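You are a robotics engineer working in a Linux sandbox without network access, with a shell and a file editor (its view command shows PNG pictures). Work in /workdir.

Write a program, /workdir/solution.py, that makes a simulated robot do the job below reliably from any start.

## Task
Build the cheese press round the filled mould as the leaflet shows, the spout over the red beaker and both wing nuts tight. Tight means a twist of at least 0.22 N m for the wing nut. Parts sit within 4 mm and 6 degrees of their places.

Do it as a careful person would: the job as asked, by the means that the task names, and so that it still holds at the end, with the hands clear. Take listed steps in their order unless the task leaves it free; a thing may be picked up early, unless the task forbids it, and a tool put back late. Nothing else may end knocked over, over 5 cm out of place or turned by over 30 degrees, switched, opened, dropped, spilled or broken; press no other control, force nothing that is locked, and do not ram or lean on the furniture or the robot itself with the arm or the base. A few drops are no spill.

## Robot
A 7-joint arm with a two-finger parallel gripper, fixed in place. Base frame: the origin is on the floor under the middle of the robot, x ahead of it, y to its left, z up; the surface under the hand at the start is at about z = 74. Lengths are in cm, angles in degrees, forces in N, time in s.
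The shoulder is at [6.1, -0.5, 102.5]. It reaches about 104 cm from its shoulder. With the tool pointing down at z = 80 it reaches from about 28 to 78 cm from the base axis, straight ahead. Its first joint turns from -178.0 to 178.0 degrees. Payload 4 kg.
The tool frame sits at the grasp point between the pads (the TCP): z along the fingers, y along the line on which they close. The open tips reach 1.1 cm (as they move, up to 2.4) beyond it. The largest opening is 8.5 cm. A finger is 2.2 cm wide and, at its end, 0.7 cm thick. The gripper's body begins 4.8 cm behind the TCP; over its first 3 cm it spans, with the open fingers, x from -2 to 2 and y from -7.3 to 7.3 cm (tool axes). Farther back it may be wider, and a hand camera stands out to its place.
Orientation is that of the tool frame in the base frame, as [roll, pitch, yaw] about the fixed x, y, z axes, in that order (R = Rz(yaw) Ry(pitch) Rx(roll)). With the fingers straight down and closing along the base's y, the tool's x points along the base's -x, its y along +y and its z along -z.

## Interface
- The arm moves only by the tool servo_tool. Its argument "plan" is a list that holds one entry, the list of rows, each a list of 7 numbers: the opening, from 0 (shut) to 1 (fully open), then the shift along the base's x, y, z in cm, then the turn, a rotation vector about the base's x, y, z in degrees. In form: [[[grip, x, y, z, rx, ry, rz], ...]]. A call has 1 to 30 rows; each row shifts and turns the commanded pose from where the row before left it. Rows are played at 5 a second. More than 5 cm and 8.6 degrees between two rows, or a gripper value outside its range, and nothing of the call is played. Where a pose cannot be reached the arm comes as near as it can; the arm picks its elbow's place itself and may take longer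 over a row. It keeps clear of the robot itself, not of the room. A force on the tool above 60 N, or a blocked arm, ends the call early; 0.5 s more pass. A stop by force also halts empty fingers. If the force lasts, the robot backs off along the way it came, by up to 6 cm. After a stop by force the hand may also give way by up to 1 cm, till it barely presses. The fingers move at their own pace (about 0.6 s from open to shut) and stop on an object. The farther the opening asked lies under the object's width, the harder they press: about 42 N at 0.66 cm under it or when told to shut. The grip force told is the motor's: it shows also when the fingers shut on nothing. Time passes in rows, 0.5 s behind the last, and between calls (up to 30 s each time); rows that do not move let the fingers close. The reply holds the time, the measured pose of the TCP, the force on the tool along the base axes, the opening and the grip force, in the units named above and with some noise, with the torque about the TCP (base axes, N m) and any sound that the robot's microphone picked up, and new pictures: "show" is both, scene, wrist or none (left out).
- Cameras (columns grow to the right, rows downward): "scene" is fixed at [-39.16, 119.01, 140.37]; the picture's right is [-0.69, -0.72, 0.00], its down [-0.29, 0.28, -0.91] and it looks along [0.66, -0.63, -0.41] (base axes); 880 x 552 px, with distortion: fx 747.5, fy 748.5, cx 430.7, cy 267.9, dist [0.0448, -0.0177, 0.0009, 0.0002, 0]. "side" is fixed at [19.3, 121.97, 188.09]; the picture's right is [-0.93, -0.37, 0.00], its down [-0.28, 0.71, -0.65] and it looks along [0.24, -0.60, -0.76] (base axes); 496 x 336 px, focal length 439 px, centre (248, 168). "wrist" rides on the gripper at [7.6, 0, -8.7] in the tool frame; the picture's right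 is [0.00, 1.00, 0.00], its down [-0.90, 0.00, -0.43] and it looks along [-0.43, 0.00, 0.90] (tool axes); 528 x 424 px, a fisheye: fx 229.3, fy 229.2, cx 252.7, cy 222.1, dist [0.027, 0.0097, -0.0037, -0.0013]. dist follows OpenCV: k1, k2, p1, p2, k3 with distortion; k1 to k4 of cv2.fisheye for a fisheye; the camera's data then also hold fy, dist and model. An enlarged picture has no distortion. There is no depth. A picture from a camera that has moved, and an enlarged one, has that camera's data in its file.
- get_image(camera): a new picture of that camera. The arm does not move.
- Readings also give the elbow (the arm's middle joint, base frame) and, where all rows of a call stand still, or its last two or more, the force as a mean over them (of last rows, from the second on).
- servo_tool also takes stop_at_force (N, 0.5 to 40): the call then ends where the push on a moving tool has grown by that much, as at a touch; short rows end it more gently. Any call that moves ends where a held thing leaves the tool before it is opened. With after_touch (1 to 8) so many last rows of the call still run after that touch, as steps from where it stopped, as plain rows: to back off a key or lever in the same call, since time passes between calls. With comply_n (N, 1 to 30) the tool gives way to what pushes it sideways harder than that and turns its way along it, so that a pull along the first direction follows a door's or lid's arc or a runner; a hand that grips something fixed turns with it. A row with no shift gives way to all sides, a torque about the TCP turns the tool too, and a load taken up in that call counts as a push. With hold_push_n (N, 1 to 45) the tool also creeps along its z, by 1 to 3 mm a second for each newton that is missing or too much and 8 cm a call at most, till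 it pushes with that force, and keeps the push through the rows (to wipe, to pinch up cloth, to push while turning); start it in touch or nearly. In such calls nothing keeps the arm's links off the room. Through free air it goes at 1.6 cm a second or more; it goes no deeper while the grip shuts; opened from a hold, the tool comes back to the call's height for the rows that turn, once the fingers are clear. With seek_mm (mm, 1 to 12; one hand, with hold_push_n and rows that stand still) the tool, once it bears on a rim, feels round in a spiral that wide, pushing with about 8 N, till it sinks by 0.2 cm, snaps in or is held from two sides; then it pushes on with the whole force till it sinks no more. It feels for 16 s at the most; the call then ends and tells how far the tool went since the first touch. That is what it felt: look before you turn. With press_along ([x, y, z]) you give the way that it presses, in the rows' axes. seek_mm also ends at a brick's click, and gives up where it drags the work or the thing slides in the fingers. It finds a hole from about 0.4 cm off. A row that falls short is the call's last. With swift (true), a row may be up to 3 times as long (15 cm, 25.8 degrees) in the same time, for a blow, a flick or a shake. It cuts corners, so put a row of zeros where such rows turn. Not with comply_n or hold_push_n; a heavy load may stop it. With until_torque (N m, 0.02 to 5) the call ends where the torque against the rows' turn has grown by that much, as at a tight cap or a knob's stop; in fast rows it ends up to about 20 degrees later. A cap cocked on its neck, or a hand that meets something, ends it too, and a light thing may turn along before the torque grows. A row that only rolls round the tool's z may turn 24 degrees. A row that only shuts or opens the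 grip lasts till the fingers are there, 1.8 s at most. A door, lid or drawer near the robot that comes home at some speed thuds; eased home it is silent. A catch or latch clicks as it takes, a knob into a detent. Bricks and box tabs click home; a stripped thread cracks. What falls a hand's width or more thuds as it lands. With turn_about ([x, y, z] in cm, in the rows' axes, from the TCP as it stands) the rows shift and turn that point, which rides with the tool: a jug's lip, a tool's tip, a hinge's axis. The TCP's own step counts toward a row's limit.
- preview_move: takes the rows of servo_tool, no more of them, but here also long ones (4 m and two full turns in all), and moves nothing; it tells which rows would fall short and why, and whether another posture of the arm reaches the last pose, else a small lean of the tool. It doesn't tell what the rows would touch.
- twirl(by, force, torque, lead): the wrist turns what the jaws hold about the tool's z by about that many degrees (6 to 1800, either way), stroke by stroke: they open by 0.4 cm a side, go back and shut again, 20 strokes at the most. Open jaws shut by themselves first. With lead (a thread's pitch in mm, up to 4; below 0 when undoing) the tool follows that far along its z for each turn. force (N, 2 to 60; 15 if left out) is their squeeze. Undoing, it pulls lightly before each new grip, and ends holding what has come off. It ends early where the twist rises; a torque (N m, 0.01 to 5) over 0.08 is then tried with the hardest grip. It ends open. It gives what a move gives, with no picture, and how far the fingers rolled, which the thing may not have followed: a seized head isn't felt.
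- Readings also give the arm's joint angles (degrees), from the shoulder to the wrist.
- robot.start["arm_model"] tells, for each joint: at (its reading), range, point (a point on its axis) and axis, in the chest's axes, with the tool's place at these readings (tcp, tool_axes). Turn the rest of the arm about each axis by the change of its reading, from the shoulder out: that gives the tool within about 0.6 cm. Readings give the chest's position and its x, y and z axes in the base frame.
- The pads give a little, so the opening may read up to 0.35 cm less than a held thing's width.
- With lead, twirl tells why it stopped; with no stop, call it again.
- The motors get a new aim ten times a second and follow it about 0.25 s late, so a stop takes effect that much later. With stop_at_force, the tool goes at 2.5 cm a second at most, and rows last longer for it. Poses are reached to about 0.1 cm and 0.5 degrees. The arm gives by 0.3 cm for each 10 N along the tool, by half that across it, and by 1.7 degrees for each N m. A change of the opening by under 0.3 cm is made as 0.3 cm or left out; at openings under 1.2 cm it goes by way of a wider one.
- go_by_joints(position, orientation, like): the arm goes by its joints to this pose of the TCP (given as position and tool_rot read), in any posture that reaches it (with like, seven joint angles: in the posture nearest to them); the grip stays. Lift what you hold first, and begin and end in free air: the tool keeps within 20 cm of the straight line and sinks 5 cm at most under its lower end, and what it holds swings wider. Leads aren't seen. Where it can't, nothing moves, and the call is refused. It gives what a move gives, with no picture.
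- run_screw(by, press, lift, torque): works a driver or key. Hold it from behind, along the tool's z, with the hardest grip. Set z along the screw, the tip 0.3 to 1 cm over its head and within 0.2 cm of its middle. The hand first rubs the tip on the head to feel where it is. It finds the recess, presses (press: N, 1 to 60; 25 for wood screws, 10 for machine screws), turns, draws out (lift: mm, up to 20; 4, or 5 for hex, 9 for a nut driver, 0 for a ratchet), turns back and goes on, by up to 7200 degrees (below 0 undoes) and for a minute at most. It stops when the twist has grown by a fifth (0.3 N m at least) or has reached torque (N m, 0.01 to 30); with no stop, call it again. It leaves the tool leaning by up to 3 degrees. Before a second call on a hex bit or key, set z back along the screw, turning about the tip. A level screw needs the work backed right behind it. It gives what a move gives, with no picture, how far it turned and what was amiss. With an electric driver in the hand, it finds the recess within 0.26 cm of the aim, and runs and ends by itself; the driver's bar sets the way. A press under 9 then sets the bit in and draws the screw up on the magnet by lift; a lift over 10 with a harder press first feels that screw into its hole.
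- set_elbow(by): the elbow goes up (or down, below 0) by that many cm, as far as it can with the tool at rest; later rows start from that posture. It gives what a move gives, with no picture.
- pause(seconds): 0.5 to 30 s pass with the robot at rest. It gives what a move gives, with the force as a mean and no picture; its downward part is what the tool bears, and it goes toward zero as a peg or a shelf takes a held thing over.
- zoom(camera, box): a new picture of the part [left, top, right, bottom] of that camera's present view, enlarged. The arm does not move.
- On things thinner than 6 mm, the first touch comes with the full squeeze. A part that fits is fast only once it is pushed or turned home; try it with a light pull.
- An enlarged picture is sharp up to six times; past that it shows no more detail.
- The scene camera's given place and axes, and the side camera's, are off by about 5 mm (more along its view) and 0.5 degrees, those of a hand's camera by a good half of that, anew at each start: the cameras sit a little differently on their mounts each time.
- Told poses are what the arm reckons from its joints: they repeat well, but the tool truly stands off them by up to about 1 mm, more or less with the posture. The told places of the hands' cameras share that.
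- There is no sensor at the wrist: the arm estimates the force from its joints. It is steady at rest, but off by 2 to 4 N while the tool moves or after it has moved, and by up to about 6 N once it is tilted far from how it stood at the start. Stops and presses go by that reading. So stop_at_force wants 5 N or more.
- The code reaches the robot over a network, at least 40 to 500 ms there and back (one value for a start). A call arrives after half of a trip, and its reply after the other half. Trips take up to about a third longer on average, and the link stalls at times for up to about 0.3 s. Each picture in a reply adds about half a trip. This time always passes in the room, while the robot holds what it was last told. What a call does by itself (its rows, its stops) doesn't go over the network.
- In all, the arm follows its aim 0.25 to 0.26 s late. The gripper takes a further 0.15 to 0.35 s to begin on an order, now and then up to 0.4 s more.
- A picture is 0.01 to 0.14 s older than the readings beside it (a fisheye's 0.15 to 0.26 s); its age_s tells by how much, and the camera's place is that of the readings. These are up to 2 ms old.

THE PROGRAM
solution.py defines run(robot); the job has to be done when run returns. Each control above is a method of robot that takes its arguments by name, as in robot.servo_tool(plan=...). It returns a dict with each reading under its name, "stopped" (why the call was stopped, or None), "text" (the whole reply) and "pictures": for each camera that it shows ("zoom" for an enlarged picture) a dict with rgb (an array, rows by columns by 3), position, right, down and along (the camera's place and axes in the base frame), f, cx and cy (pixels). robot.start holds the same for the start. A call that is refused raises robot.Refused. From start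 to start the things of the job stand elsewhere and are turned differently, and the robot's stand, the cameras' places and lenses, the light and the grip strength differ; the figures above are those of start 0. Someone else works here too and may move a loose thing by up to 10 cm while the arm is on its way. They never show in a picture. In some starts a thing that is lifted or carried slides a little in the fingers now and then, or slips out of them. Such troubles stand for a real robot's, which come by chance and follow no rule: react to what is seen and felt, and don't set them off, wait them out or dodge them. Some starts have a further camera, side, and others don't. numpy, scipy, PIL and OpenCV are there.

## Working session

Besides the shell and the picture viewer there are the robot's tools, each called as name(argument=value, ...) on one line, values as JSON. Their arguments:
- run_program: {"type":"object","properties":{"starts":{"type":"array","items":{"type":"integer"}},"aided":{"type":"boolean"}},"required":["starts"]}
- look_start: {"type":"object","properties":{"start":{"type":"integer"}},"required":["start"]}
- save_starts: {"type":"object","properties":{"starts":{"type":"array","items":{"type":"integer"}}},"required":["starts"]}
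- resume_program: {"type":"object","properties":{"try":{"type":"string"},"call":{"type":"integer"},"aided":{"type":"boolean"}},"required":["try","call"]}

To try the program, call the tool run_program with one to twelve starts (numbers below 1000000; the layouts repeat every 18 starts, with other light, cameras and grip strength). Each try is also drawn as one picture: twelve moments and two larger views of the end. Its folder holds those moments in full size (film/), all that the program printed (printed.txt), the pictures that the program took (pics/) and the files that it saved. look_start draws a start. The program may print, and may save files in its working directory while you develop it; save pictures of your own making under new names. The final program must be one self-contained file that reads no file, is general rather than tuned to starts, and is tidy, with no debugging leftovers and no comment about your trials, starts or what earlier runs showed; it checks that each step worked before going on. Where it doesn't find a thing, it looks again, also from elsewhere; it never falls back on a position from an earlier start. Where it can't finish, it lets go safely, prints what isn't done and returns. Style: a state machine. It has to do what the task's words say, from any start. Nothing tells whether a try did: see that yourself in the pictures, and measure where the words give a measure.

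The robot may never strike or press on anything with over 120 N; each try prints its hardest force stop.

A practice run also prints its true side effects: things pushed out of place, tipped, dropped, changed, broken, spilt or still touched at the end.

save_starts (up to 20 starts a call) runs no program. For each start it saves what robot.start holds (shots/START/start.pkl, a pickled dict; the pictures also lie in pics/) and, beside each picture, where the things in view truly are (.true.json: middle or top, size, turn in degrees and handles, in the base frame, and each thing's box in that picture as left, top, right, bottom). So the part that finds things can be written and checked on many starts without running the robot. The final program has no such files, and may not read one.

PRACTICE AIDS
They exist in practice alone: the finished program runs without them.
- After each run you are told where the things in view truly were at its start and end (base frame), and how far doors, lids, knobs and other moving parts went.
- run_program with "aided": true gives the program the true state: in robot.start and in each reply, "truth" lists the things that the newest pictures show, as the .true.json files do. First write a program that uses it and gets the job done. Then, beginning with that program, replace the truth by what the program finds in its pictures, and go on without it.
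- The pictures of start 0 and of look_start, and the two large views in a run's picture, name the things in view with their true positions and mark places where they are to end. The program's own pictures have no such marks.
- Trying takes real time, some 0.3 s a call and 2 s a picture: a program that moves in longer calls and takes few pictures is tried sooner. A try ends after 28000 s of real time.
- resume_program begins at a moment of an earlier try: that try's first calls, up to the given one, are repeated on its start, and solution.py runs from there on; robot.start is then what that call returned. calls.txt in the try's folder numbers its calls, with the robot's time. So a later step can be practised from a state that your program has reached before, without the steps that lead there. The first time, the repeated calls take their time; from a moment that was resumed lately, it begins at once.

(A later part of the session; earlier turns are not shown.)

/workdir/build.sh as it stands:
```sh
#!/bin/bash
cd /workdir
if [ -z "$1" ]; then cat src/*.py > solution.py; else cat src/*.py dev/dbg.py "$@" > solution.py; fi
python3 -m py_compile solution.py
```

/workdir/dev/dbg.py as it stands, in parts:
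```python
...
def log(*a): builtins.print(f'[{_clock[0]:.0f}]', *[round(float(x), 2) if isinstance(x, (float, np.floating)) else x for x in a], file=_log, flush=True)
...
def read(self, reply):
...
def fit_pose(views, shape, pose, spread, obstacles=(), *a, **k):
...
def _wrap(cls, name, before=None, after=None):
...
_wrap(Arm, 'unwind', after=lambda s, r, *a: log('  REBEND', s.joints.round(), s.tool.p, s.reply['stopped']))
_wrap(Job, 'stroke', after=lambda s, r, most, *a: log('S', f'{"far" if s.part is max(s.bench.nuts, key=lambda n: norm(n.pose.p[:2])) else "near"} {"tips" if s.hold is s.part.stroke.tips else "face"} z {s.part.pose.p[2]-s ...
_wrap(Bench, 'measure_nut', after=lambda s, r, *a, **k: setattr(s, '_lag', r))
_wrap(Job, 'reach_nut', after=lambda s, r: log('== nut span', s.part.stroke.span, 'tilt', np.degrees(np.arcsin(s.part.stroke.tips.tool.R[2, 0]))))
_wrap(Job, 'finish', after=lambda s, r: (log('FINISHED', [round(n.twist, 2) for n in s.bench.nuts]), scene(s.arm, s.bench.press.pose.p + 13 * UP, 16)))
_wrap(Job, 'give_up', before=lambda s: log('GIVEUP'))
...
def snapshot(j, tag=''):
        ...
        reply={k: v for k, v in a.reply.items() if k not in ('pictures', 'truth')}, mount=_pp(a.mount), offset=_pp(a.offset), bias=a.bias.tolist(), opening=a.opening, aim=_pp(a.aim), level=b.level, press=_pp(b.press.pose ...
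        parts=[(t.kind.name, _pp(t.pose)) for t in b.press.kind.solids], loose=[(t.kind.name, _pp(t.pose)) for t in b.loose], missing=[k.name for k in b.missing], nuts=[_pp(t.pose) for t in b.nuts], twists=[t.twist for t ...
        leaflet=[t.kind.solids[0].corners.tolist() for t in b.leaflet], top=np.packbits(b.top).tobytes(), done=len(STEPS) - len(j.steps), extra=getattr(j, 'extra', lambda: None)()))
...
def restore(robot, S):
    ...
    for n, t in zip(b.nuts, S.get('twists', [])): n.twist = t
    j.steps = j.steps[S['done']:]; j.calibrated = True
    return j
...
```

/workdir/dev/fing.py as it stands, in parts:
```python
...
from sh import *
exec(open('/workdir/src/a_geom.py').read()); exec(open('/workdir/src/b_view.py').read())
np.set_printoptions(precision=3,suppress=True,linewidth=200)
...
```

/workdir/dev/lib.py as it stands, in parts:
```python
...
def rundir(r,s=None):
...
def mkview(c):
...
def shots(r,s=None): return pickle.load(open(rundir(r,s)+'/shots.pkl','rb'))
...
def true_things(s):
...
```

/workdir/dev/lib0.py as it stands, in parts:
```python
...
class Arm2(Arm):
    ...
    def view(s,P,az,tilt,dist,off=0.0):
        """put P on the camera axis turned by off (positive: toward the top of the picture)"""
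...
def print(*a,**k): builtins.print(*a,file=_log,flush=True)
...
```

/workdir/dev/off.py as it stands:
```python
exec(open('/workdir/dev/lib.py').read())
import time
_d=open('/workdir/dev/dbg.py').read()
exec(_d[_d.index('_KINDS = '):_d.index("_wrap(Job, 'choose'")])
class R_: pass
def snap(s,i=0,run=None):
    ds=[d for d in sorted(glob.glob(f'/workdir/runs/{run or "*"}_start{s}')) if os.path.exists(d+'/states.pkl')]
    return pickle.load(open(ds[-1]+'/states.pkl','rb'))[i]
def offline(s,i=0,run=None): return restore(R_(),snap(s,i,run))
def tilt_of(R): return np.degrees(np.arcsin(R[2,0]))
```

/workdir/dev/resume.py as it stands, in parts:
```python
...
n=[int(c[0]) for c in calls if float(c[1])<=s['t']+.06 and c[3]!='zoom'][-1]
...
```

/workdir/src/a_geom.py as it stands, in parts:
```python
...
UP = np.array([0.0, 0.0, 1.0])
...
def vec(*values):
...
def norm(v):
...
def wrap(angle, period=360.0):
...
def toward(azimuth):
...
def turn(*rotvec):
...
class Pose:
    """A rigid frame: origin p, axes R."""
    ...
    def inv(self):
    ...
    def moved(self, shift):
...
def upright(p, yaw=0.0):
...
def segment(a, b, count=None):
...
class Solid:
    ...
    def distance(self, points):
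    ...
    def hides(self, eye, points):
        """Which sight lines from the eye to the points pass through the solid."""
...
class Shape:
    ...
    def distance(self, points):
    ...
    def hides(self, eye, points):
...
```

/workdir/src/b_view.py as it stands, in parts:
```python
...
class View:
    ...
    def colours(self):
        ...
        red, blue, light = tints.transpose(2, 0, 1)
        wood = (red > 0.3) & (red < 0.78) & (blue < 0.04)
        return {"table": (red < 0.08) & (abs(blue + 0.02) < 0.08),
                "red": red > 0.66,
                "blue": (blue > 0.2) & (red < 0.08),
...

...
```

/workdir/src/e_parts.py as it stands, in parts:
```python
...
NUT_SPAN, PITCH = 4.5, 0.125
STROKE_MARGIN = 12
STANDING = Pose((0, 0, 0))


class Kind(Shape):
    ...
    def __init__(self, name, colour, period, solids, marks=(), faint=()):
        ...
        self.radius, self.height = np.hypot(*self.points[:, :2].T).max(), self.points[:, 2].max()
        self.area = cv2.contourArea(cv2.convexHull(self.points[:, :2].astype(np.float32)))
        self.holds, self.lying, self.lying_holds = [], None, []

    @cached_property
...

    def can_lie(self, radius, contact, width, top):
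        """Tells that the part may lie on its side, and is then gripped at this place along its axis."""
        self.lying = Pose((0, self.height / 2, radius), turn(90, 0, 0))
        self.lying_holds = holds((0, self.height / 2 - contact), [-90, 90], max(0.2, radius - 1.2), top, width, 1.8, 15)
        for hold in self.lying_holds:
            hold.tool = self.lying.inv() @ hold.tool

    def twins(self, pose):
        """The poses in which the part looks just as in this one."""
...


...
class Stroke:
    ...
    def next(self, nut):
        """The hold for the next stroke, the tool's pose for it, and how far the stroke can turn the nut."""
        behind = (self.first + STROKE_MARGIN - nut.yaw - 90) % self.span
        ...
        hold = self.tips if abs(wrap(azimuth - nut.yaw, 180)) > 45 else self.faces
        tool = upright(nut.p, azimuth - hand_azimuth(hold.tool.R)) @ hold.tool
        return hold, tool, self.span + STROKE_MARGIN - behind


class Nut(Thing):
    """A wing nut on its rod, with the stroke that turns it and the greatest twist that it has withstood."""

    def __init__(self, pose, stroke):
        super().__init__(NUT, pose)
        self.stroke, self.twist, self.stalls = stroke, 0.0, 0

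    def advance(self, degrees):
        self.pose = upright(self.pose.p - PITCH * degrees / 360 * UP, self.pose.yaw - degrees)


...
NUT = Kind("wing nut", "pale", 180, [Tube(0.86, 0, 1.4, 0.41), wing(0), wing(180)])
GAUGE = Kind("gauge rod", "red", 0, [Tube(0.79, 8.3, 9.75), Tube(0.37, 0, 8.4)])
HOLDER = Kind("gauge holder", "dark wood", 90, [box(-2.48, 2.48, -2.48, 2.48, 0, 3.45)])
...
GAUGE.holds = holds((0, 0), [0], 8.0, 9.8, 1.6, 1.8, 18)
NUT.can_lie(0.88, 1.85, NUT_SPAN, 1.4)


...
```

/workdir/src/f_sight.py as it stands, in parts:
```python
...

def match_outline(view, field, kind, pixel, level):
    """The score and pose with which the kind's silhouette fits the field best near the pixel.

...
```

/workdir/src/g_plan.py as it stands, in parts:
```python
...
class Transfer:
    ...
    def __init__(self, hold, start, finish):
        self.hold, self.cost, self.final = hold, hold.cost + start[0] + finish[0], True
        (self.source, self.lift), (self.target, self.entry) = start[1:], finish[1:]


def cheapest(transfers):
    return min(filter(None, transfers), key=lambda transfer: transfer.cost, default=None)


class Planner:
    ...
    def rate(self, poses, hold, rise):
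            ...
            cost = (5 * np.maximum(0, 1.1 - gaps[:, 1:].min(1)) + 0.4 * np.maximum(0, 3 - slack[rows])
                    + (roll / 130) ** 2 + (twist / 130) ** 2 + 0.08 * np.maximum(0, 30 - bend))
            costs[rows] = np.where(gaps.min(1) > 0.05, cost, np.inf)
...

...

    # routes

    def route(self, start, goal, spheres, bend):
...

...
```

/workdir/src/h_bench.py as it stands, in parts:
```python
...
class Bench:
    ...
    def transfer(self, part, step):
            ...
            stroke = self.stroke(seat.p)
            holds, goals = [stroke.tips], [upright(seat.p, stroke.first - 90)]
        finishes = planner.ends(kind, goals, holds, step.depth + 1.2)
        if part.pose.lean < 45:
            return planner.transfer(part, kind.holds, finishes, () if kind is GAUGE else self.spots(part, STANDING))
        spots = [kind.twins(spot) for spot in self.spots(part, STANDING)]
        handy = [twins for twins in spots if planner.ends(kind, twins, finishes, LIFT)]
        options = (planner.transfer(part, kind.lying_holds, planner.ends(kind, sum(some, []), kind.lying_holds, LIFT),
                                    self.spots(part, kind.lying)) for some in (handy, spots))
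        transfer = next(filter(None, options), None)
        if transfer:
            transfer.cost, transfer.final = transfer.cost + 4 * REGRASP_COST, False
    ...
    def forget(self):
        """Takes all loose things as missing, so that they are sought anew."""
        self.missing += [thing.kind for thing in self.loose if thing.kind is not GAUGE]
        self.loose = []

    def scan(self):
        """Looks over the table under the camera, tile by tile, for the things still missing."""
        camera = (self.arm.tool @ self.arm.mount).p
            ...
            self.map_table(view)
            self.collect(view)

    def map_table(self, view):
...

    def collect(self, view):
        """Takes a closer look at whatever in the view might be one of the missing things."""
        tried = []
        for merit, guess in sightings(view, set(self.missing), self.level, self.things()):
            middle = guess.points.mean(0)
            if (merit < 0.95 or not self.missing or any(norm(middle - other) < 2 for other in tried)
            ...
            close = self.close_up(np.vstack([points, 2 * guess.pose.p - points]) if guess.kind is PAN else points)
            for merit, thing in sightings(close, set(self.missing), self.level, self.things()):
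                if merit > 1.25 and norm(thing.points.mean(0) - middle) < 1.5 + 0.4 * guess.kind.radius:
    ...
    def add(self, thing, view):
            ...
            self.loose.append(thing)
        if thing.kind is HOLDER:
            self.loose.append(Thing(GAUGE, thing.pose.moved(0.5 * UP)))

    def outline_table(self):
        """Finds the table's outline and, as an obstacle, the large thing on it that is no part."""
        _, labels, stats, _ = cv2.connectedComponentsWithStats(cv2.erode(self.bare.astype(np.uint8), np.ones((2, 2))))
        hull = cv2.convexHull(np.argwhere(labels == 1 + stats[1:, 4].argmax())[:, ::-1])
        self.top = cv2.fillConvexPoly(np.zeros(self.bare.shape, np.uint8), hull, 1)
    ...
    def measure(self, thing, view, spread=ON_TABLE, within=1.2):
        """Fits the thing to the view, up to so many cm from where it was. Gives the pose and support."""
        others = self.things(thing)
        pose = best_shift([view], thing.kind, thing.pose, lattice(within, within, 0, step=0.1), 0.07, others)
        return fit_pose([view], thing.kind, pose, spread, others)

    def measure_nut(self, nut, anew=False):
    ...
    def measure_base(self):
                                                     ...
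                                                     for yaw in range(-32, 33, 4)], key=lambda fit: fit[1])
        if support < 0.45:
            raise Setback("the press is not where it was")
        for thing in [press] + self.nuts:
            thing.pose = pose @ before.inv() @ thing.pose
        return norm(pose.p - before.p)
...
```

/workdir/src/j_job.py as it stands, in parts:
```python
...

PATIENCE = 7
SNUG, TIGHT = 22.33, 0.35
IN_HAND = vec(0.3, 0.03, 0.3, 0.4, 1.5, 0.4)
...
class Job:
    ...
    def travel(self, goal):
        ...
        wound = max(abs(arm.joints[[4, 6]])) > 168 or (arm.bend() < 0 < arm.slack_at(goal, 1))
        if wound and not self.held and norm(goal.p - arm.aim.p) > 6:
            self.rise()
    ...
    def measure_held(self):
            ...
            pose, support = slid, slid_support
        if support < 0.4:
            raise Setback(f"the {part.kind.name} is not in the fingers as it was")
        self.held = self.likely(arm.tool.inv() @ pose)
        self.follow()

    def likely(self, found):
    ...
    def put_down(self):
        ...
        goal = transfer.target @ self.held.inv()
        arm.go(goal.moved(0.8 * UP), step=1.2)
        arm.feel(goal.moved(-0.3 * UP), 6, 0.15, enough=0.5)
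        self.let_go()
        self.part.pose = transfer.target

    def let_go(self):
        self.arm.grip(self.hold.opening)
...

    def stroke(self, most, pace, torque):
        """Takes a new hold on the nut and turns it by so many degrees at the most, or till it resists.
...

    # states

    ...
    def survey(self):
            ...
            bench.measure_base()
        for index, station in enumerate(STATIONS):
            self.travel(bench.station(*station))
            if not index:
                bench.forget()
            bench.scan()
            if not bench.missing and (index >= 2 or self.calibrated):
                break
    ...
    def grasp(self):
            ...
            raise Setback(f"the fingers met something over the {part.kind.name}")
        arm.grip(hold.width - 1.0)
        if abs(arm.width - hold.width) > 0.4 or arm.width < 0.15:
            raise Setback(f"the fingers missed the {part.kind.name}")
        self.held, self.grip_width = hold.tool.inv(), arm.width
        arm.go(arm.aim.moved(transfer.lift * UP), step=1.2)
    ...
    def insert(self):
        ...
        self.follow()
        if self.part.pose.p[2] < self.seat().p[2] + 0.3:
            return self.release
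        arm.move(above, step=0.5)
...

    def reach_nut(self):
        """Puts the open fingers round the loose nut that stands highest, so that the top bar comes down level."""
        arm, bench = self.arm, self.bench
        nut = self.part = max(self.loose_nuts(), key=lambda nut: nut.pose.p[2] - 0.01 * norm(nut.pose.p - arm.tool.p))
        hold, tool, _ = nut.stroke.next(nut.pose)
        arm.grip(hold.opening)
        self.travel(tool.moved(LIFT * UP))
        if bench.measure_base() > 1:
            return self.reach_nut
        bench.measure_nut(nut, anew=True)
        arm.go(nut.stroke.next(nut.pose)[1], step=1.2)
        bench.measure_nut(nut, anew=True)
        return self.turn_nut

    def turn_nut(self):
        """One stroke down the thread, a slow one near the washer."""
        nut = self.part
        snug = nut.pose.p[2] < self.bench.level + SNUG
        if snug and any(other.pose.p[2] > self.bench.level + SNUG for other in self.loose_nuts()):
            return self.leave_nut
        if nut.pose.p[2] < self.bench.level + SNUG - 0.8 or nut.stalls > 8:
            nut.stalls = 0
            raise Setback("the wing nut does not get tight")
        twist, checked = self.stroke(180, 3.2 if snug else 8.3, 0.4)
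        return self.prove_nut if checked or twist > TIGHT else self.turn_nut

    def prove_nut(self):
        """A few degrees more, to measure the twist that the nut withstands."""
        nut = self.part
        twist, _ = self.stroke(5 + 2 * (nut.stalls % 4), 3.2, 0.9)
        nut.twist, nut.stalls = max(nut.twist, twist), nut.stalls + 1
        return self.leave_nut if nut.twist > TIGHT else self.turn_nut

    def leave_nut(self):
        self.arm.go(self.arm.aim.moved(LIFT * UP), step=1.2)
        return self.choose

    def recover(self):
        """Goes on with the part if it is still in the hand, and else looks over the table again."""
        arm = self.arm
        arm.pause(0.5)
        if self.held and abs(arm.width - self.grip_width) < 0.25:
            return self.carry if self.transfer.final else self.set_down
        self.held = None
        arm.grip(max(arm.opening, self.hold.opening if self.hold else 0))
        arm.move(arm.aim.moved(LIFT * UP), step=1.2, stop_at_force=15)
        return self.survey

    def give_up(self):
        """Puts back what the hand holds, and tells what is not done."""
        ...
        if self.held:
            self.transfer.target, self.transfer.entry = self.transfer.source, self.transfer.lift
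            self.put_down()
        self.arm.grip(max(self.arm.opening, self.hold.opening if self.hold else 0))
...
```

```bash
cd /workdir; cp -r src src_022; grep -a -h "fit approach gauge" runs/022_start*/log.txt | awk '{printf "%s ",$8}'; echo; python3 - <<'E'
import re
def sub(f,a,b,n=1):
    s=open(f).read(); assert s.count(a)>=1,(f,a); assert n!=1 or s.count(a)==1,(f,a,s.count(a)); open(f,'w').write(s.replace(a,b))
# colours
f='src/b_view.py'
sub(f,'''        wood = (red > 0.3) & (red < 0.78) & (blue < 0.04)
        return {"table": (red < 0.08) & (abs(blue + 0.02) < 0.08),
''','''        table = (red < 0.08) & (abs(blue + 0.02) < 0.08)
        wood = (red > 0.21) & (red < 0.78) & (red - blue > 0.29) & (blue < 0.04)
        return {"table": table, "any": ~table,
''')
# parts
f='src/e_parts.py'
sub(f,'''        self.area = cv2.contourArea(cv2.convexHull(self.points[:, :2].astype(np.float32)))
        self.holds, self.lying, self.lying_holds = [], None, []
''','''        self.holds, self.lying, self.lying_holds, self.rolls = [], None, [], (0,)
''')
sub(f,'''    def can_lie(self, radius, contact, width, top):
        """Tells that the part may lie on its side, and is then gripped at this place along its axis."""
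        self.lying = Pose((0, self.height / 2, radius), turn(90, 0, 0))
        self.lying_holds = holds((0, self.height / 2 - contact), [-90, 90], max(0.2, radius - 1.2), top, width, 1.8, 15)
''','''    def can_lie(self, radius, contact, width, top, slope=0):
        """Tells that the part may lie on its side, and is then gripped at this place along its axis."""
        self.lying = Pose((0, self.height / 2, radius), turn(90 - slope, 0, 0))
        self.lying_holds = holds((0, self.height / 2 - contact), [-90, 90], 0.2, top, width, 1.8, 15)
''')
sub(f,'''    def twins(self, pose):''','''    def footprint(self, rest):
        return cv2.contourArea(cv2.convexHull((rest @ self.points)[:, :2].astype(np.float32)))

    def twins(self, pose):''')
sub(f,'''        """The hold for the next stroke, the tool's pose for it, and how far the stroke can turn the nut."""''','''        """The hold on the nut for the next stroke, and how far that stroke can turn it."""''')
sub(f,'''        tool = upright(nut.p, azimuth - hand_azimuth(hold.tool.R)) @ hold.tool
        return hold, tool, self.span + STROKE_MARGIN - behind
''','''        tool = upright(nut.p, azimuth - hand_azimuth(hold.tool.R)) @ hold.tool
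        return Hold(nut.inv() @ tool, hold.width, hold.opening - hold.width, 0), self.span + STROKE_MARGIN - behind


def key_hold(nut, side, lean, bearing):
    """A hold with the half-open fingers behind the nut's two wings, so that they push them round like a key.

    It needs no friction. The fingers lean by so many degrees toward the bearing."""
    axes = turn(*(-lean * toward(bearing + 90))) @ hand_axes(nut.yaw + side + 46 + 0.4 * lean)
    tips = nut.p + 1.6 * UP - 0.7 * axes[:, 2] / axes[2, 2]
    return Hold(nut.inv() @ Pose(tips - tip_reach(KEY_WIDTH) * axes[:, 2], axes), KEY_WIDTH, 1.6, lean / 10)
''')
sub(f,'''STROKE_MARGIN = 12
''','''STROKE_MARGIN = 12
KEY_WIDTH, KEY_SPAN = 3.0, 36
''')
sub(f,'''    """A wing nut on its rod, with the stroke that turns it and the greatest twist that it has withstood."""''','''    """A wing nut on its rod, with the stroke that turns it and the twist that it has last withstood."""''')
sub(f,'''        self.stroke, self.twist, self.stalls = stroke, 0.0, 0
''','''        self.stroke, self.seated, self.twist, self.stalls = stroke, False, 0.0, 0
''')
sub(f,'Kind("gauge rod", "red", 0,','Kind("gauge rod", "any", 0,')
sub(f,'''NUT.can_lie(0.88, 1.85, NUT_SPAN, 1.4)
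''','''SPRING.can_lie(1.1, 2.6, 2.2, 2.2)
GAUGE.can_lie(0.37, 9.0, 1.6, 1.6, slope=2.9)
NUT.can_lie(0.88, 1.85, NUT_SPAN, 1.4)
NUT.rolls = (0, -14, 14)
''')
# sight
f='src/f_sight.py'
s=open(f).read()
a=s.index('def match_outline'); 
s=s[:a]+'''def match_outline(view, field, kind, rest, pixel, level):
    """The score and pose with which the silhouette of the kind on this rest fits the field best near the pixel.

    The field is 1 on the kind's colour, -1 on bare table and 0 elsewhere."""
    points, middle = rest @ kind.points, view.on_level(pixel, level)
    radius, height = np.hypot(*points[:, :2].T).max(), points[:, 2].max()
    cell = float(np.clip(radius / 16, 0.12, 0.6))
    slant = norm((middle - view.camera.p)[:2]) / (view.camera.p[2] - level)
    half = int((radius + min(height, 9) * min(slant, 1.5) / 2) / cell) + 5
    slide = int(max(1.5, 0.6 * radius) / cell)
    side = np.arange(-half - slide, half + slide + 1) * cell
    ground = middle + np.dstack([*np.meshgrid(side, side), np.zeros((len(side),) * 2)])
    found = cv2.remap(field, view.project(ground).astype(np.float32), None, cv2.INTER_LINEAR)
    window = ground[slide:-slide, slide:-slide]
    spot = view.on_level(pixel, level + min(height, 5) / 2) * [1, 1, 0] + level * UP
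    best = (-1.0, None)
    for yaw in np.arange(0, (kind.period or 1) if rest is STANDING else 360, 5 if radius > 4.5 else 10):
        pose = upright(spot, yaw) @ rest
        into = pose.inv()
        inside = kind.hides(into @ view.camera.p, into @ window.reshape(-1, 3)).reshape(window.shape[:2])
        around = (cv2.dilate(inside.astype(np.uint8), np.ones((7, 7))) > 0) & ~inside
        if inside.any() and around.any():
            template = (inside / inside.sum() - around / around.sum()).astype(np.float32) / 2
            _, score, _, (column, row) = cv2.minMaxLoc(cv2.matchTemplate(found, template, cv2.TM_CCORR))
            if score > best[0]:
                best = (score, pose.moved(vec(column - slide, row - slide, 0) * cell))
    return best


def sightings(view, colours, level, known):
    """Things that rest on the level and are not among the known ones. colours tells for each kind sought its colour.

    Gives (merit, thing) for each, the best first; silhouette and edges count 1 each at the most."""
    free = ~view.covered(view.hand + list(known))
    table = view.colours["table"] & free
    found = []
    for colour in sorted(set(colours.values())):
        mask = view.colours[colour] & free
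        field = mask.astype(np.float32) - (table & ~mask)
        closed = cv2.morphologyEx(mask.astype(np.uint8), cv2.MORPH_CLOSE, np.ones((5, 5)))
        _, labels, stats, pixels = cv2.connectedComponentsWithStats(closed)
        for label in np.flatnonzero(stats[1:, 4] > 25) + 1:
            if view.rays(pixels[label])[2] > -0.35:
                continue
            area = stats[label, 4] / view.pixels_per_cm(view.on_level(pixels[label], level + 1)) ** 2
            rivals = [(kind, rest) for kind in colours if colours[kind] == colour
                      for rest in (STANDING, kind.lying) if rest and 0.3 < area / kind.footprint(rest) < 4.5]
            border = cv2.dilate((labels == label).astype(np.uint8), np.ones((9, 9))) > (labels == label)
            for kind, rest in rivals if table[border].mean() > 0.2 else ():
                score, pose = match_outline(view, field, kind, rest, pixels[label], level)
                if score > 0.48:
                    pose, support = fit_pose([view], kind, pose, ON_TABLE, known, reaches=(0.5, 0.25, 0.12, 0.07))
                    found.append((score + support, Thing(kind, pose)))
    return sorted(found, key=lambda sighting: -sighting[0])


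'''
open(f,'w').write(s)
# plan
f='src/g_plan.py'
sub(f,'''                    + (roll / 130) ** 2 + (twist / 130) ** 2 + 0.08 * np.maximum(0, 30 - bend))''','''                    + (roll / 130) ** 2 + (twist / 130) ** 2 + 0.08 * np.maximum(0, 30 - bend) + 4 * (usual[rows] <= 0))''')
sub(f,'''    # routes
''','''    def key(self, nut):
        """The best hold in which the fingers turn the nut at this pose like a key."""
        poses = [upright(nut.p, nut.yaw - angle) for angle in np.linspace(0, KEY_SPAN, 3)]
        keys = [key_hold(nut, side, lean, self.arm.bearing(nut.p)) for lean in range(0, 40, 4) for side in (-90, 90)]
        costs = [self.rate(poses, key, LIFT).max() + key.cost for key in keys]
        return keys[np.argmin(costs)] if np.isfinite(min(costs)) else None

    # routes
''')
# bench
f='src/h_bench.py'
sub(f,'''            holds, goals = [stroke.tips], [upright(seat.p, stroke.first - 90)]
        finishes = planner.ends(kind, goals, holds, step.depth + 1.2)
        if part.pose.lean < 45:
            return planner.transfer(part, kind.holds, finishes, () if kind is GAUGE else self.spots(part, STANDING))
''','''            holds, goals = [stroke.tips], [upright(seat.p, stroke.first - 90)]
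        lies = part.pose.lean > 45
        if kind is GAUGE and lies:
            holds = kind.lying_holds
        finishes = planner.ends(kind, goals, holds, step.depth + 1.2)
        if kind is GAUGE:
            return planner.transfer(part, holds, finishes, self.spots(part, kind.lying) if lies else ())
        if not lies:
            return planner.transfer(part, kind.holds, finishes, self.spots(part, STANDING))
''')
sub(f,'''        self.missing += [thing.kind for thing in self.loose if thing.kind is not GAUGE]
        self.loose = []

    def scan(self):
        """Looks over the table under the camera, tile by tile, for the things still missing."""''','''        self.missing = [kind for kind in self.missing + [thing.kind for thing in self.loose] if kind is not GAUGE]
        self.loose = []

    def scan(self, any_colour):
        """Looks over the table under the camera, tile by tile, for the things still missing."""''')
sub(f,'self.collect(view)\n','self.collect(view, any_colour)\n')
sub(f,'''    def collect(self, view):
        """Takes a closer look at whatever in the view might be one of the missing things."""
        tried = []
        for merit, guess in sightings(view, set(self.missing), self.level, self.things()):
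''','''    def sightings(self, view, any_colour):
        colours = {kind: "any" if any_colour else kind.colour for kind in self.missing}
        return sightings(view, colours, self.level, self.things())

    def collect(self, view, any_colour):
        """Takes a closer look at whatever in the view might be one of the missing things."""
        tried = []
        for merit, guess in self.sightings(view, any_colour):
''')
sub(f,'''in sightings(close, set(self.missing), self.level, self.things()):''','''in self.sightings(close, any_colour):''')
sub(f,'''        if thing.kind is HOLDER:
            self.loose.append(Thing(GAUGE, thing.pose.moved(0.5 * UP)))
''','''        if thing.kind is HOLDER:
            gauge = Thing(GAUGE, thing.pose.moved(0.5 * UP))
            if self.measure(gauge, self.close_up(gauge.points), within=0.5)[1] > 0.4:
                self.loose.append(gauge)
            else:
                self.missing.append(GAUGE)
''')
sub(f,'''        others = self.things(thing)
        pose = best_shift([view], thing.kind, thing.pose, lattice(within, within, 0, step=0.1), 0.07, others)
        return fit_pose([view], thing.kind, pose, spread, others)
''','''        others, fits = self.things(thing), []
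        for roll in thing.kind.rolls:
            rolled = upright((0, 0, 0), roll)
            pose = best_shift([view], thing.kind, thing.pose @ rolled, lattice(within, within, 0, step=0.1), 0.07, others)
            pose, support = fit_pose([view], thing.kind, pose, spread, others)
            fits.append((pose if pose.lean < 45 else pose @ rolled.inv(), support))
        return max(fits, key=lambda fit: fit[1])
''')
# job
f='src/j_job.py'
sub(f,'''PATIENCE = 7
SNUG, TIGHT = 22.33, 0.35''','''PATIENCE = 8
SNUG, TIGHT = 22.33, 0.33''')
sub(f,'''        if wound and not self.held and norm(goal.p - arm.aim.p) > 6:''','''        if wound and not self.held:''')
sub(f,'''        if support < 0.4:
            raise Setback(f"the {part.kind.name} is not in the fingers as it was")
        self.held = self.likely(arm.tool.inv() @ pose)
        self.follow()
''','''        if support > 0.4:
            self.held = self.likely(arm.tool.inv() @ pose)
            self.follow()
        elif self.transfer.final:
            raise Setback(f"the {part.kind.name} is not in the fingers as it was")
''')
sub(f,'''        arm.go(goal.moved(0.8 * UP), step=1.2)
        arm.feel(goal.moved(-0.3 * UP), 6, 0.15, enough=0.5)
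''','''        if arm.feel(goal.moved(0.8 * UP), 9, 0.5, enough=0.2) < 0.25:
            arm.feel(goal.moved(-0.3 * UP), 6, 0.15, enough=0.5)
''')
s=open(f).read()
a=s.index('    def stroke(self, most'); b=s.index('    # states')
s=s[:a]+s[b:]
a=s.index('    def reach_nut(self)'); b=s.index('    def leave_nut(self)')
s=s[:a]+'''    def reach_nut(self):
        """Puts the open fingers round the loose nut that stands highest, so that the top bar comes down level."""
        arm, bench = self.arm, self.bench
        nut = self.part = max(self.loose_nuts(), key=lambda nut: nut.pose.p[2] - 0.01 * norm(nut.pose.p - arm.tool.p))
        self.hold = bench.planner(nut).key(nut.pose) if nut.seated else nut.stroke.next(nut.pose)[0]
        if not self.hold:
            nut.seated = False
            raise Setback("found no hold to tighten the wing nut")
        arm.grip(self.hold.opening)
        self.travel((nut.pose @ self.hold.tool).moved(LIFT * UP))
        if bench.measure_base() > 1:
            return self.reach_nut
        bench.measure_nut(nut, anew=True)
        if arm.feel(nut.pose @ self.hold.tool, 9, 0.5, enough=0.2) > 0.25:
            raise Setback("the fingers met something over the wing nut")
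        bench.measure_nut(nut, anew=True)
        return self.tighten_nut if nut.seated else self.turn_nut

    def turn_nut(self):
        """One stroke down the thread, a slow one near the washer."""
        arm, bench, nut = self.arm, self.bench, self.part
        snug = nut.pose.p[2] < bench.level + SNUG
        if nut.seated or (snug and any(other.pose.p[2] > bench.level + SNUG for other in self.loose_nuts())):
            return self.leave_nut
        if nut.pose.p[2] < bench.level + SNUG - 0.8 or nut.stalls > 2:
            nut.stalls = 0
            raise Setback("the wing nut does not get tight")
        self.hold, angle = nut.stroke.next(nut.pose)
        arm.raise_elbow()
        arm.go(nut.pose @ self.hold.tool, degrees=14, swift=True)
        self.shut()
        before = hand_azimuth(arm.tool.R)
        stopped = arm.screw(nut.pose.p, angle, 3.2 if snug else 8.3, rest=1, until_torque=0.4)
        rolled = angle - wrap(hand_azimuth(arm.tool.R) - before + angle)
        nut.advance(rolled)
        arm.grip(self.hold.opening)
        lag = bench.measure_nut(nut)
        nut.seated = lag > (3 if snug else 20) or (stopped and rolled - lag < 10)
        if rolled - lag > 30:
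            nut.stalls = 0
            for each in bench.nuts:
                each.twist = 0.0
        return self.turn_nut

    def tighten_nut(self):
        """Turns the nut on in small steps, feeling after each what twist it withstands."""
        arm, nut, turned = self.arm, self.part, 0.0
        arm.settle(nut.pose @ self.hold.tool)
        nut.twist = 0.0
        while nut.twist <= TIGHT and turned < KEY_SPAN:
            step = 1.2 if nut.twist > 0.12 else 2.0
            arm.grip(self.hold.width)
            arm.screw(nut.pose.p, step, rest=3)
            nut.twist, turned = arm.unload(self.hold.opening, nut.pose.p), turned + step
        nut.advance(turned)
        self.bench.measure_nut(nut)
        if nut.twist <= TIGHT:
            nut.seated, nut.stalls = nut.twist > 0.15 and nut.stalls < 2, nut.stalls + 1
        return self.leave_nut

'''+s[b:]
open(f,'w').write(s)
sub(f,'''    def let_go(self):''','''    def shut(self):
        self.arm.grip(self.hold.width - 1.0)
        if abs(self.arm.width - self.hold.width) > 0.4 or self.arm.width < 0.15:
            raise Setback(f"the fingers missed the {self.part.kind.name}")

    def let_go(self):''')
sub(f,'''        arm.grip(hold.width - 1.0)
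        if abs(arm.width - hold.width) > 0.4 or arm.width < 0.15:
            raise Setback(f"the fingers missed the {part.kind.name}")
''','''        self.shut()
''')
sub(f,'''        for index, station in enumerate(STATIONS):
            self.travel(bench.station(*station))
            if not index:
                bench.forget()
            bench.scan()
''','''        for index, station in enumerate(STATIONS + STATIONS[:5]):
            self.travel(bench.station(*station))
            if not index:
                bench.forget()
            bench.scan(any_colour=index >= len(STATIONS))
''')
sub(f,'''        if support < 0.45:
            raise Setback(f"the {part.kind.name} is not where it was")
        part.pose = pose
''','''        if support < max(0.3, 0.45 - 0.05 * len(self.setbacks)):
            raise Setback(f"the {part.kind.name} is not where it was")
        part.pose = transfer.source = pose
''')
sub(f,'''        if self.part.pose.p[2] < self.seat().p[2] + 0.3:
''','''        if self.part.pose.p[2] < self.seat().p[2] + np.clip(step.depth / 3, 0.3, 0.3 + 0.15 * min(len(self.setbacks), 3)):
''')
sub(f,'''        """Goes on with the part if it is still in the hand, and else looks over the table again."""
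        arm = self.arm
        arm.pause(0.5)
        if self.held and abs(arm.width - self.grip_width) < 0.25:
            return''','''        """Goes on with the part if it is still in the hand, and else looks over the table again.

        After every third setback the part is put back, and the hold that was used is liked less."""
        arm, anew = self.arm, len(self.setbacks) % 3 == 0
        arm.pause(0.5)
        if anew and self.hold:
            self.hold.cost += 3
        if self.held and abs(arm.width - self.grip_width) < 0.25:
            if anew:
                self.transfer.turn_back()
            return''')
sub(f,'''            self.transfer.target, self.transfer.entry = self.transfer.source, self.transfer.lift
''','''            self.transfer.turn_back()
''')
sub('src/g_plan.py','''finish[1:]

''','''finish[1:]

    def turn_back(self):
        self.target, self.entry, self.final = self.source, self.lift, False

''')
f='dev/dbg.py'
s=open(f).read()
a=s.index("_wrap(Job, 'stroke'"); b=s.index("_wrap(Job, 'finish'")
s=s[:a]+'''_far = lambda s: "far" if s.part is max(s.bench.nuts, key=lambda n: norm(n.pose.p[:2])) else "near"
_wrap(Job, 'turn_nut', before=lambda s: setattr(s, '_z', s.part.pose.p[2]), after=lambda s, r: log('S', f'{_far(s)} {"tips" if s.hold.width > 1 else "face"} z {s.part.pose.p[2]-s.bench.level:.3f} turned {(s._z-s.part.pose.p[2])/PITCH*360:.0f} lag {s.bench._lag:.0f}', s.part.seated) if r == s.turn_nut else 0)
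_tw = []
_wrap(Arm, 'unload', before=lambda s, *a: setattr(s, '_b', (s.force, s.width)), after=lambda s, r, *a: _tw.append(f'{r:.2f}' + (f'(F{norm(s._b[0]-s.force):.0f} w{s._b[1]:.2f})' if r > .15 else '')))
_wrap(Job, 'tighten_nut', before=lambda s: (setattr(s, '_z', s.part.pose.p[2]), _tw.clear()), after=lambda s, r: log('K', f'{_far(s)} lean {180-s.hold.tool.lean:.0f} z {s.part.pose.p[2]-s.bench.level:.3f} turned {(s._z-s.part.pose.p[2])/PITCH*360:.1f} lag {s.bench._lag:.1f} TW', *_tw))
_wrap(Bench, 'measure_nut', after=lambda s, r, *a, **k: setattr(s, '_lag', r))
_wrap(Job, 'reach_nut', after=lambda s, r: log('== nut span', s.part.stroke.span, 'tilt', np.degrees(np.arcsin(s.part.stroke.tips.tool.R[2, 0])), 'key' if s.part.seated else ''))
'''+s[b:]
s=s.replace("twists=[t.twist for t in b.nuts],","twists=[t.twist for t in b.nuts], seated=[t.seated for t in b.nuts],").replace("    j.steps = j.steps[S['done']:]","    for n, t in zip(b.nuts, S.get('seated', [])): n.seated = t\n    j.steps = j.steps[S['done']:]")
open(f,'w').write(s)
E
./build.sh dev/none.py; python3 dev/resume.py 22 23
```

```text
0.95 1.00 0.96 0.96 0.97 0.96 0.97 0.93 
[(0, 'beaker', 54), (1, 'pan', 85), (2, 'draining plate', 117), (3, 'mould', 152), (4, 'follower', 187), (5, 'pusher', 222), (6, 'pressure bar', 257), (7, 'spring cup', 294), (8, 'spring cup', 332), (9, 'spring', 370), (10, 'spring', 410), (11, 'spring', 448), (12, 'top bar', 488), (13, 'washer', 522), (14, 'washer', 558), (15, 'wing nut', 596), (16, 'wing nut', 628), (17, 'wing nut', 665), (18, 'wing nut', 696), (19, 'gauge rod', 737), (20, 'gauge rod', 879), (21, 'gauge rod', 1166), (22, 'gauge rod', 1225), (23, 'end', 1265)]
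```

```bash
cd /workdir; cat > dev/c2.py <<'E'
exec(open('/workdir/dev/lib.py').read())
import re,time
mode=sys.argv[1]; runs=[(22,int(s)) for s in sys.argv[2].split(',')]
for r,s in runs:
    S=shots(r,s); TT=[(k,p.p) for k,p in true_things(s) if k is not GAUGE]
    L=open(rundir(r,s)+'/log.txt',errors='ignore').read(); L=L[:L.index('leaflet')]
    for m in re.finditer(r'found wing nut \[(.*?)\]',L): TT.append((NUT,vec(*map(float,m[1].split()))))
    best={i:[0,0] for i in range(len(TT))}; wrong=[]; t0=time.time()
    kinds={k:(k.colour if mode=='own' else 'any') for k in LOOSE_KINDS+[BASE]}
    for n,c in enumerate(S):
        if 'calibrate/' in c['who']: break
        if 'scan' not in c['who']: continue
        v=mkview(c); close='close_up' in c['who']; seen=[]
        for merit,t in sightings(v,kinds,74,[]):
            mid=t.points.mean(0)
            if any(norm(mid-o)<2 for o in seen): continue
            seen.append(mid)
            hit=[i for i,(k,p) in enumerate(TT) if k is t.kind and norm((p-t.pose.p)[:2])<1.6 and (k is NUT or t.pose.lean<45)]
            if hit: best[hit[0]][close]=max(best[hit[0]][close],merit)
            elif merit>(1.2 if close else 1.3): wrong.append(f'#{n}{"c" if close else ""} {t.kind.name}{" L" if t.pose.lean>45 else ""} {merit:.2f}@'+min(TT,key=lambda x:norm(x[1]-t.pose.p))[0].name)
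    print(s,f'{time.time()-t0:.0f}s weak:',[f'{TT[i][0].name} {a:.2f}/{b:.2f}' for i,(a,b) in best.items() if a<1.15 or b<1.4],'wrong:',wrong,flush=True)
E
(python3 dev/c2.py own 21,25,18,19,23,24,30,31,32,33,34,35 > dev/c2_own.txt 2>&1 &) ; (python3 dev/c2.py any 21,25,18,19 > dev/c2_any.txt 2>&1 &)
cat > dev/e10.py <<'E'
_g=Job.grasp; _dropped=[]
def grasp(self):
    r=_g(self)
    if self.part.kind is GAUGE and not _dropped:
        _dropped.append(1); a=self.arm
        spot=next(self.bench.spots(self.part,GAUGE.lying))
        goal=upright((*spot.p[:2],self.bench.level+.4),self.part.pose.yaw)@self.held.inv()
        self.travel(goal.moved(4*UP)); a.go(goal,step=1.2); a.grip(6); self.held=None; a.go(a.aim.moved(6*UP),step=1.2); a.pause(2)
        raise Setback('dropped on purpose')
    return r
Job.grasp=grasp
_f=Job.finish; _again=[]
def finish(self):
    if not _again:
        _again.append(1); log('RECHECK')
        for n in self.bench.nuts: n.twist,n.seated=0,True
        return self.choose
    return _f(self)
Job.finish=finish
E
python3 dev/resume.py 22 23 20; ./build.sh dev/res.py dev/e10.py
python3 - <<'E'
exec(open('/workdir/dev/off.py').read())
for s in (23,18,31,25):
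    j=offline(s,-2,'022'); b=j.bench
    for n in b.nuts:
        out=[]
        for yaw in range(0,180,30):
            n.pose=upright(n.pose.p,yaw); t=time.time(); h=b.planner(n).key(n.pose)
            if not h: out.append(None); continue
            tip=tip_reach(3.0); E=[h.tool@segment((sx*1.1,sy*1.5,tip),(sx*1.1,sy*1.5,tip-3),30)[:,:3] for sx,sy in((1,1),(1,-1),(-1,1),(-1,-1))]
            d=sorted(NUT.distance(e).min() for e in E)
            out.append((round(180-h.tool.lean),round(d[0],2),round(d[1],2),round(min(e[:,2].min() for e in E),1)))
        print(s,n.pose.p,out,round(time.time()-t,2))
E
```

```text
/workdir/runs/022_start23 gauge rod 878.6 call 540 [['540', '878.6', 's', 'servo_tool'], ['541', '879.5', 's', 'servo_tool']]
23 [77.23 13.41 96.03] [(20, np.float64(0.32), np.float64(0.34), np.float64(0.3)), (20, np.float64(0.25), np.float64(0.32), np.float64(0.4)), (20, np.float64(0.13), np.float64(0.22), np.float64(0.5)), (20, np.float64(0.12), np.float64(0.12), np.float64(0.3)), (20, np.float64(0.08), np.float64(0.17), np.float64(0.3)), (20, np.float64(0.18), np.float64(0.26), np.float64(0.4))] 0.04
23 [57.14 12.62 96.13] [(0, np.float64(0.11), np.float64(0.11), np.float64(0.9)), (0, np.float64(0.11), np.float64(0.11), np.float64(0.9)), (0, np.float64(0.11), np.float64(0.11), np.float64(0.9)), (0, np.float64(0.11), np.float64(0.11), np.float64(0.9)), (0, np.float64(0.11), np.float64(0.11), np.float64(0.9)), (0, np.float64(0.11), np.float64(0.11), np.float64(0.9))] 0.12
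18 [63.68 36.39 96.12] [(12, np.float64(0.17), np.float64(0.2), np.float64(0.6)), (12, np.float64(0.26), np.float64(0.26), np.float64(0.6)), (12, np.float64(0.18), np.float64(0.22), np.float64(0.7)), (12, np.float64(0.12), np.float64(0.16), np.float64(0.6)), (12, np.float64(0.12), np.float64(0.12), np.float64(0.6)), (12, np.float64(0.12), np.float64(0.15), np.float64(0.6))] 0.05
18 [65.19 16.44 96.21] [(0, np.float64(0.11), np.float64(0.11), np.float64(0.9)), (0, np.float64(0.11), np.float64(0.11), np.float64(0.9)), (0, np.float64(0.11), np.float64(0.11), np.float64(0.9)), (0, np.float64(0.11), np.float64(0.11), np.float64(0.9)), (0, np.float64(0.11), np.float64(0.11), np.float64(0.9)), (0, np.float64(0.11), np.float64(0.11), np.float64(0.9))] 0.1
31 [64.7  24.78 96.1 ] [(4, np.float64(0.15), np.float64(0.15), np.float64(0.8)), (4, np.float64(0.16), np.float64(0.16), np.float64(0.8)), (4, np.float64(0.13), np.float64(0.14), np.float64(0.9)), (4, np.float64(0.12), np.float64(0.12), np.float64(0.8)), (4, np.float64(0.12), np.float64(0.12), np.float64(0.8)), (4, np.float64(0.13), np.float64(0.13), np.float64(0.8))] 0.12
31 [64.23  4.71 96.18] [(0, np.float64(0.11), np.float64(0.11), np.float64(0.9)), (0, np.float64(0.11), np.float64(0.11), np.float64(0.9)), (0, np.float64(0.11), np.float64(0.11), np.float64(0.9)), (0, np.float64(0.11), np.float64(0.11), np.float64(0.9)), (0, np.float64(0.11), np.float64(0.11), np.float64(0.9)), (0, np.float64(0.11), np.float64(0.11), np.float64(0.9))] 0.05
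25 [67.15 29.55 96.08] [(12, np.float64(0.19), np.float64(0.22), np.float64(0.6)), (12, np.float64(0.25), np.float64(0.26), np.float64(0.6)), (12, np.float64(0.16), np.float64(0.2), np.float64(0.7)), (12, np.float64(0.12), np.float64(0.15), np.float64(0.6)), (12, np.float64(0.12), np.float64(0.12), np.float64(0.6)), (12, np.float64(0.13), np.float64(0.16), np.float64(0.6))] 0.12
25 [66.48  9.55 96.18] [(0, np.float64(0.11), np.float64(0.11), np.float64(0.9)), (0, np.float64(0.11), np.float64(0.11), np.float64(0.9)), (0, np.float64(0.11), np.float64(0.11), np.float64(0.9)), (0, np.float64(0.11), np.float64(0.11), np.float64(0.9)), (0, np.float64(0.11), np.float64(0.11), np.float64(0.9)), (0, np.float64(0.11), np.float64(0.11), np.float64(0.9))] 0.06
```

resume_program(try="022_start23", call=540)

```text
start 23: the program ran to its end; ended at 1450 s after 359 calls; force stops 0; side effects: none; picture: runs/023_start23/film.png
truly, at the start (base frame, cm): cheese press base middle [66.9, 16.8, 85.6], turned -178.0 degrees; whey beaker middle [75.9, 56.8, 75.8], turned 156.0 degrees; whey pan middle [64.4, 38.9, 75.1], turned -88.0 degrees; draining plate middle [58.3, 60.6, 76.1], turned -12.0 degrees; filled cheese mould middle [47.8, 42.3, 77.3], turned -89.0 degrees; cheese follower middle [81.6, -29.8, 75.8], turned -14.0 degrees; pusher block middle [47.1, 21.6, 75.7], turned -64.0 degrees; pressure bar middle [58.5, -3.1, 74.9], turned -4.0 degrees; top bar middle [59.0, -12.6, 74.8], turned -1.0 degrees; gauge rod middle [61.1, -19.2, 79.4], turned -93.0 degrees; spring cup middle [62.7, -38.0, 74.6], turned -54.0 degrees; press spring middle [78.9, -14.4, 75.8], turned -173.0 degrees; thick washer middle [41.0, -21.5, 74.4], turned 58.0 degrees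; spring cup middle [61.0, -27.5, 74.6], turned 2.0 degrees; press spring middle [40.9, -39.8, 75.8], turned -102.0 degrees; thick washer middle [45.8, -18.3, 74.4], turned -86.0 degrees
truly, at the end (base frame, cm): cheese press base middle [67.0, 16.7, 85.6], turned -178.0 degrees; whey beaker middle [66.7, 25.0, 76.7], turned -143.0 degrees; whey pan middle [67.2, 14.7, 79.4], turned -178.0 degrees; draining plate middle [67.3, 13.0, 80.7], turned 2.0 degrees; filled cheese mould middle [67.4, 13.0, 82.6], turned -118.0 degrees; cheese follower middle [67.3, 13.1, 85.3], turned 46.0 degrees; pusher block middle [67.3, 13.1, 86.4], turned -138.0 degrees; pressure bar middle [67.1, 13.0, 89.0], turned 2.0 degrees; top bar middle [67.0, 13.1, 94.6], turned 2.0 degrees; gauge rod middle [67.0, 13.1, 93.0], turned -87.0 degrees; spring cup middle [77.1, 13.4, 90.4], turned -34.0 degrees; press spring middle [77.0, 13.4, 91.9], turned -124.0 degrees; thick washer middle [57.1, 12.7, 95.8], turned -150.0 degrees; spring cup middle [57.1, 12.7, 90.5], turned 6.0 degrees; press spring middle [57.1, 12.8, 92.0], turned 50.0 degrees; thick washer middle [77.1, 13.4, 95.7], turned 27.0 degrees
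The press is built; the wing nuts withstood 1.14 0.48 N m.
```

```bash
cd /workdir; grep -a -E "\] (S|K|==|SETBACK|RECHECK|FINISHED|  SOUND|  STOP|  found gauge)|gauge rod" runs/023_start23/log.txt | awk '!($2=="S" && $6>22.2)' | cut -c1-230 | head -70; cat dev/c2_own.txt dev/c2_any.txt | cut -c1-600
```

```text
[888] == nut span 90 tilt 28.0 
[1113] S far face z 22.186 turned 88 lag 1 False
[1128] S far tips z 22.154 turned 91 lag -0 False
[1141] S far face z 22.123 turned 89 lag 0 False
[1149]   STOP stopped in row 14: the torque grew by the amount asked; the commanded pose is now the measured one [] [-17.7  57.7 -73.5  64.1  68.2  66.2 -30.5]
[1150] S far tips z 22.112 turned 32 lag 4 True
[1162] == nut span 180 tilt 0.0 
[1188]   STOP stopped in row 8: the torque grew by the amount asked; the commanded pose is now the measured one [] [  0.   34.5 -25.5  72.4  14.8  76.2  54.8]
[1193]   STOP stopped in row 3: the torque grew by the amount asked; the commanded pose is now the measured one [] [ -0.1  34.6 -25.5  72.3  14.6  76.3  55.1]
[1205] == nut span 180 tilt 0.0 key
[1226] K near lean 0 z 22.224 turned 2.3 lag 4.9 TW -0.04 0.08 0.15 0.44(F3 w3.07)
[1236] == nut span 90 tilt 28.0 key
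[1262]   STOP stopped in row 2: the held thing left the tool; the commanded pose is now the measured one [] [  7.1  47.1 -14.3  49.2  17.1  66.2  41.8]
[1264] K far lean 20 z 22.124 turned 2.9 lag 9.1 TW 0.03 0.00 0.01 0.10 0.05 0.63(F3 w3.19)
[1266] == gauge rod cost 0.0 tilt 18 az -33->17 [-0.44  0.   10.67]
[1271]   fit approach gauge rod #43 sup 1.00 [ 61.19 -19.17  74.41] yaw -29.92 lean 0.0
[1280]   fit measure_held gauge rod #44 sup 0.99 [ 61.09 -19.13  78.51] yaw -30.10 lean 0.4
[1280]   fit measure_held gauge rod #44 sup 0.99 [ 61.09 -19.13  78.51] yaw -30.10 lean 0.5
[1290] SETBACK dropped on purpose
[1300]   fit add gauge rod #48 sup 0.08 [ 60.98 -18.47  74.41] yaw 86.84 lean 0.0
[1300]   found gauge holder [ 61.14 -19.13  73.91] yaw 87 lean 0 #47
[1332]   found gauge rod [63.99 -2.21 73.91] yaw 0 lean 0 #82
[1332] == gauge rod cost 0.1 tilt 18 az 15->17 [-0.44  0.   10.67]
[1337]   fit approach gauge rod #85 sup 0.98 [64.01 -2.18 73.91] yaw 15.02 lean 0.0
[1346]   fit measure_held gauge rod #86 sup 1.00 [63.95 -2.29 77.98] yaw 15.36 lean 0.5
[1346]   fit measure_held gauge rod #86 sup 1.00 [63.95 -2.29 77.99] yaw 15.36 lean 0.5
[1352]   fit measure_held gauge rod #87 sup 0.99 [65.25 12.37 96.55] yaw 17.19 lean 0.1
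[1352]   fit measure_held gauge rod #87 sup 0.99 [65.25 12.37 96.56] yaw 17.19 lean 0.1
[1371]   fit release gauge rod #90 sup 1.00 [67.12 13.07 88.18] yaw 17.04 lean 0.0
[1371] RECHECK
[1378] == nut span 180 tilt 0.0 key
[1399] K near lean 0 z 22.223 turned 0.2 lag 6.2 TW 0.01 0.15 0.27(F1 w3.13) 0.48(F1 w3.13)
[1409] == nut span 90 tilt 28.0 key
[1433]   STOP stopped in row 2: the held thing left the tool; the commanded pose is now the measured one [] [  6.7  46.5 -13.2  50.7  14.7  64.5  43.4]
[1439]   STOP stopped in row 4: the held thing left the tool; the commanded pose is now the measured one [] [  6.8  46.7 -13.1  49.7  14.9  65.5  44.1]
[1440] K far lean 20 z 22.123 turned 0.2 lag 10.2 TW 0.02 0.06 0.13 0.21(F4 w3.16) -0.02 1.14(F3 w3.04)
[1450] FINISHED [1.14, 0.48]
21 33s weak: [] wrong: []
25 32s weak: ['pan 1.72/1.31'] wrong: []
18 15s weak: ['pan 1.57/1.32'] wrong: []
19 25s weak: [] wrong: ['#34 wing nut 1.31@spring', '#39 top bar 1.58@pressure bar']
23 21s weak: ['base 1.07/1.72'] wrong: ['#34c spring L 1.22@wing nut']
24 16s weak: [] wrong: []
30 15s weak: [] wrong: []
31 20s weak: ['top bar 1.90/1.35'] wrong: ['#14c spring L 1.49@spring']
32 20s weak: [] wrong: []
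33 12s weak: ['base 1.00/1.63'] wrong: []
34 18s weak: [] wrong: []
35 14s weak: [] wrong: []
21 56s weak: ['top bar 1.52/1.35'] wrong: ['#11c washer 1.24@spring', '#16 spring cup 1.46@washer', '#23 washer 1.46@spring', '#40 washer 1.48@spring', '#41 washer 1.39@spring', '#41 washer 1.34@spring', '#42c washer 1.24@spring', '#52 washer 1.39@spring', '#55 washer 1.40@spring']
25 56s weak: ['base 1.45/1.18'] wrong: ['#2 washer 1.39@spring', '#3c washer 1.30@spring', '#20c spring L 1.46@washer', '#32 washer 1.54@spring', '#32 washer 1.51@spring', '#33c washer 1.27@spring', '#35 top bar 1.74@pressure bar', '#41 top bar 1.64@pressure bar']
18 27s weak: ['pan 0.00/1.28', 'top bar 0.00/1.70', 'washer 0.00/1.53'] wrong: ['#2 pressure bar 1.68@top bar', '#2 spring cup 1.48@washer', '#4c washer 1.24@spring', '#5c washer 1.25@spring', '#7c washer 1.24@spring', '#10 spring cup 1.53@washer', '#14c washer 1.26@spring', '#20 pressure bar 1.54@top bar']
19 45s weak: ['wing nut 0.00/0.00'] wrong: ['#2 washer 1.45@spring', '#3c washer 1.21@spring', '#17c spring 1.23@pusher', '#21 top bar 1.48@pressure bar', '#23c washer 1.29@spring', '#26 pressure bar 1.58@top bar', '#34 washer 1.45@spring', '#36 washer 1.42@spring', '#39 top bar 1.55@pressure bar']
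```

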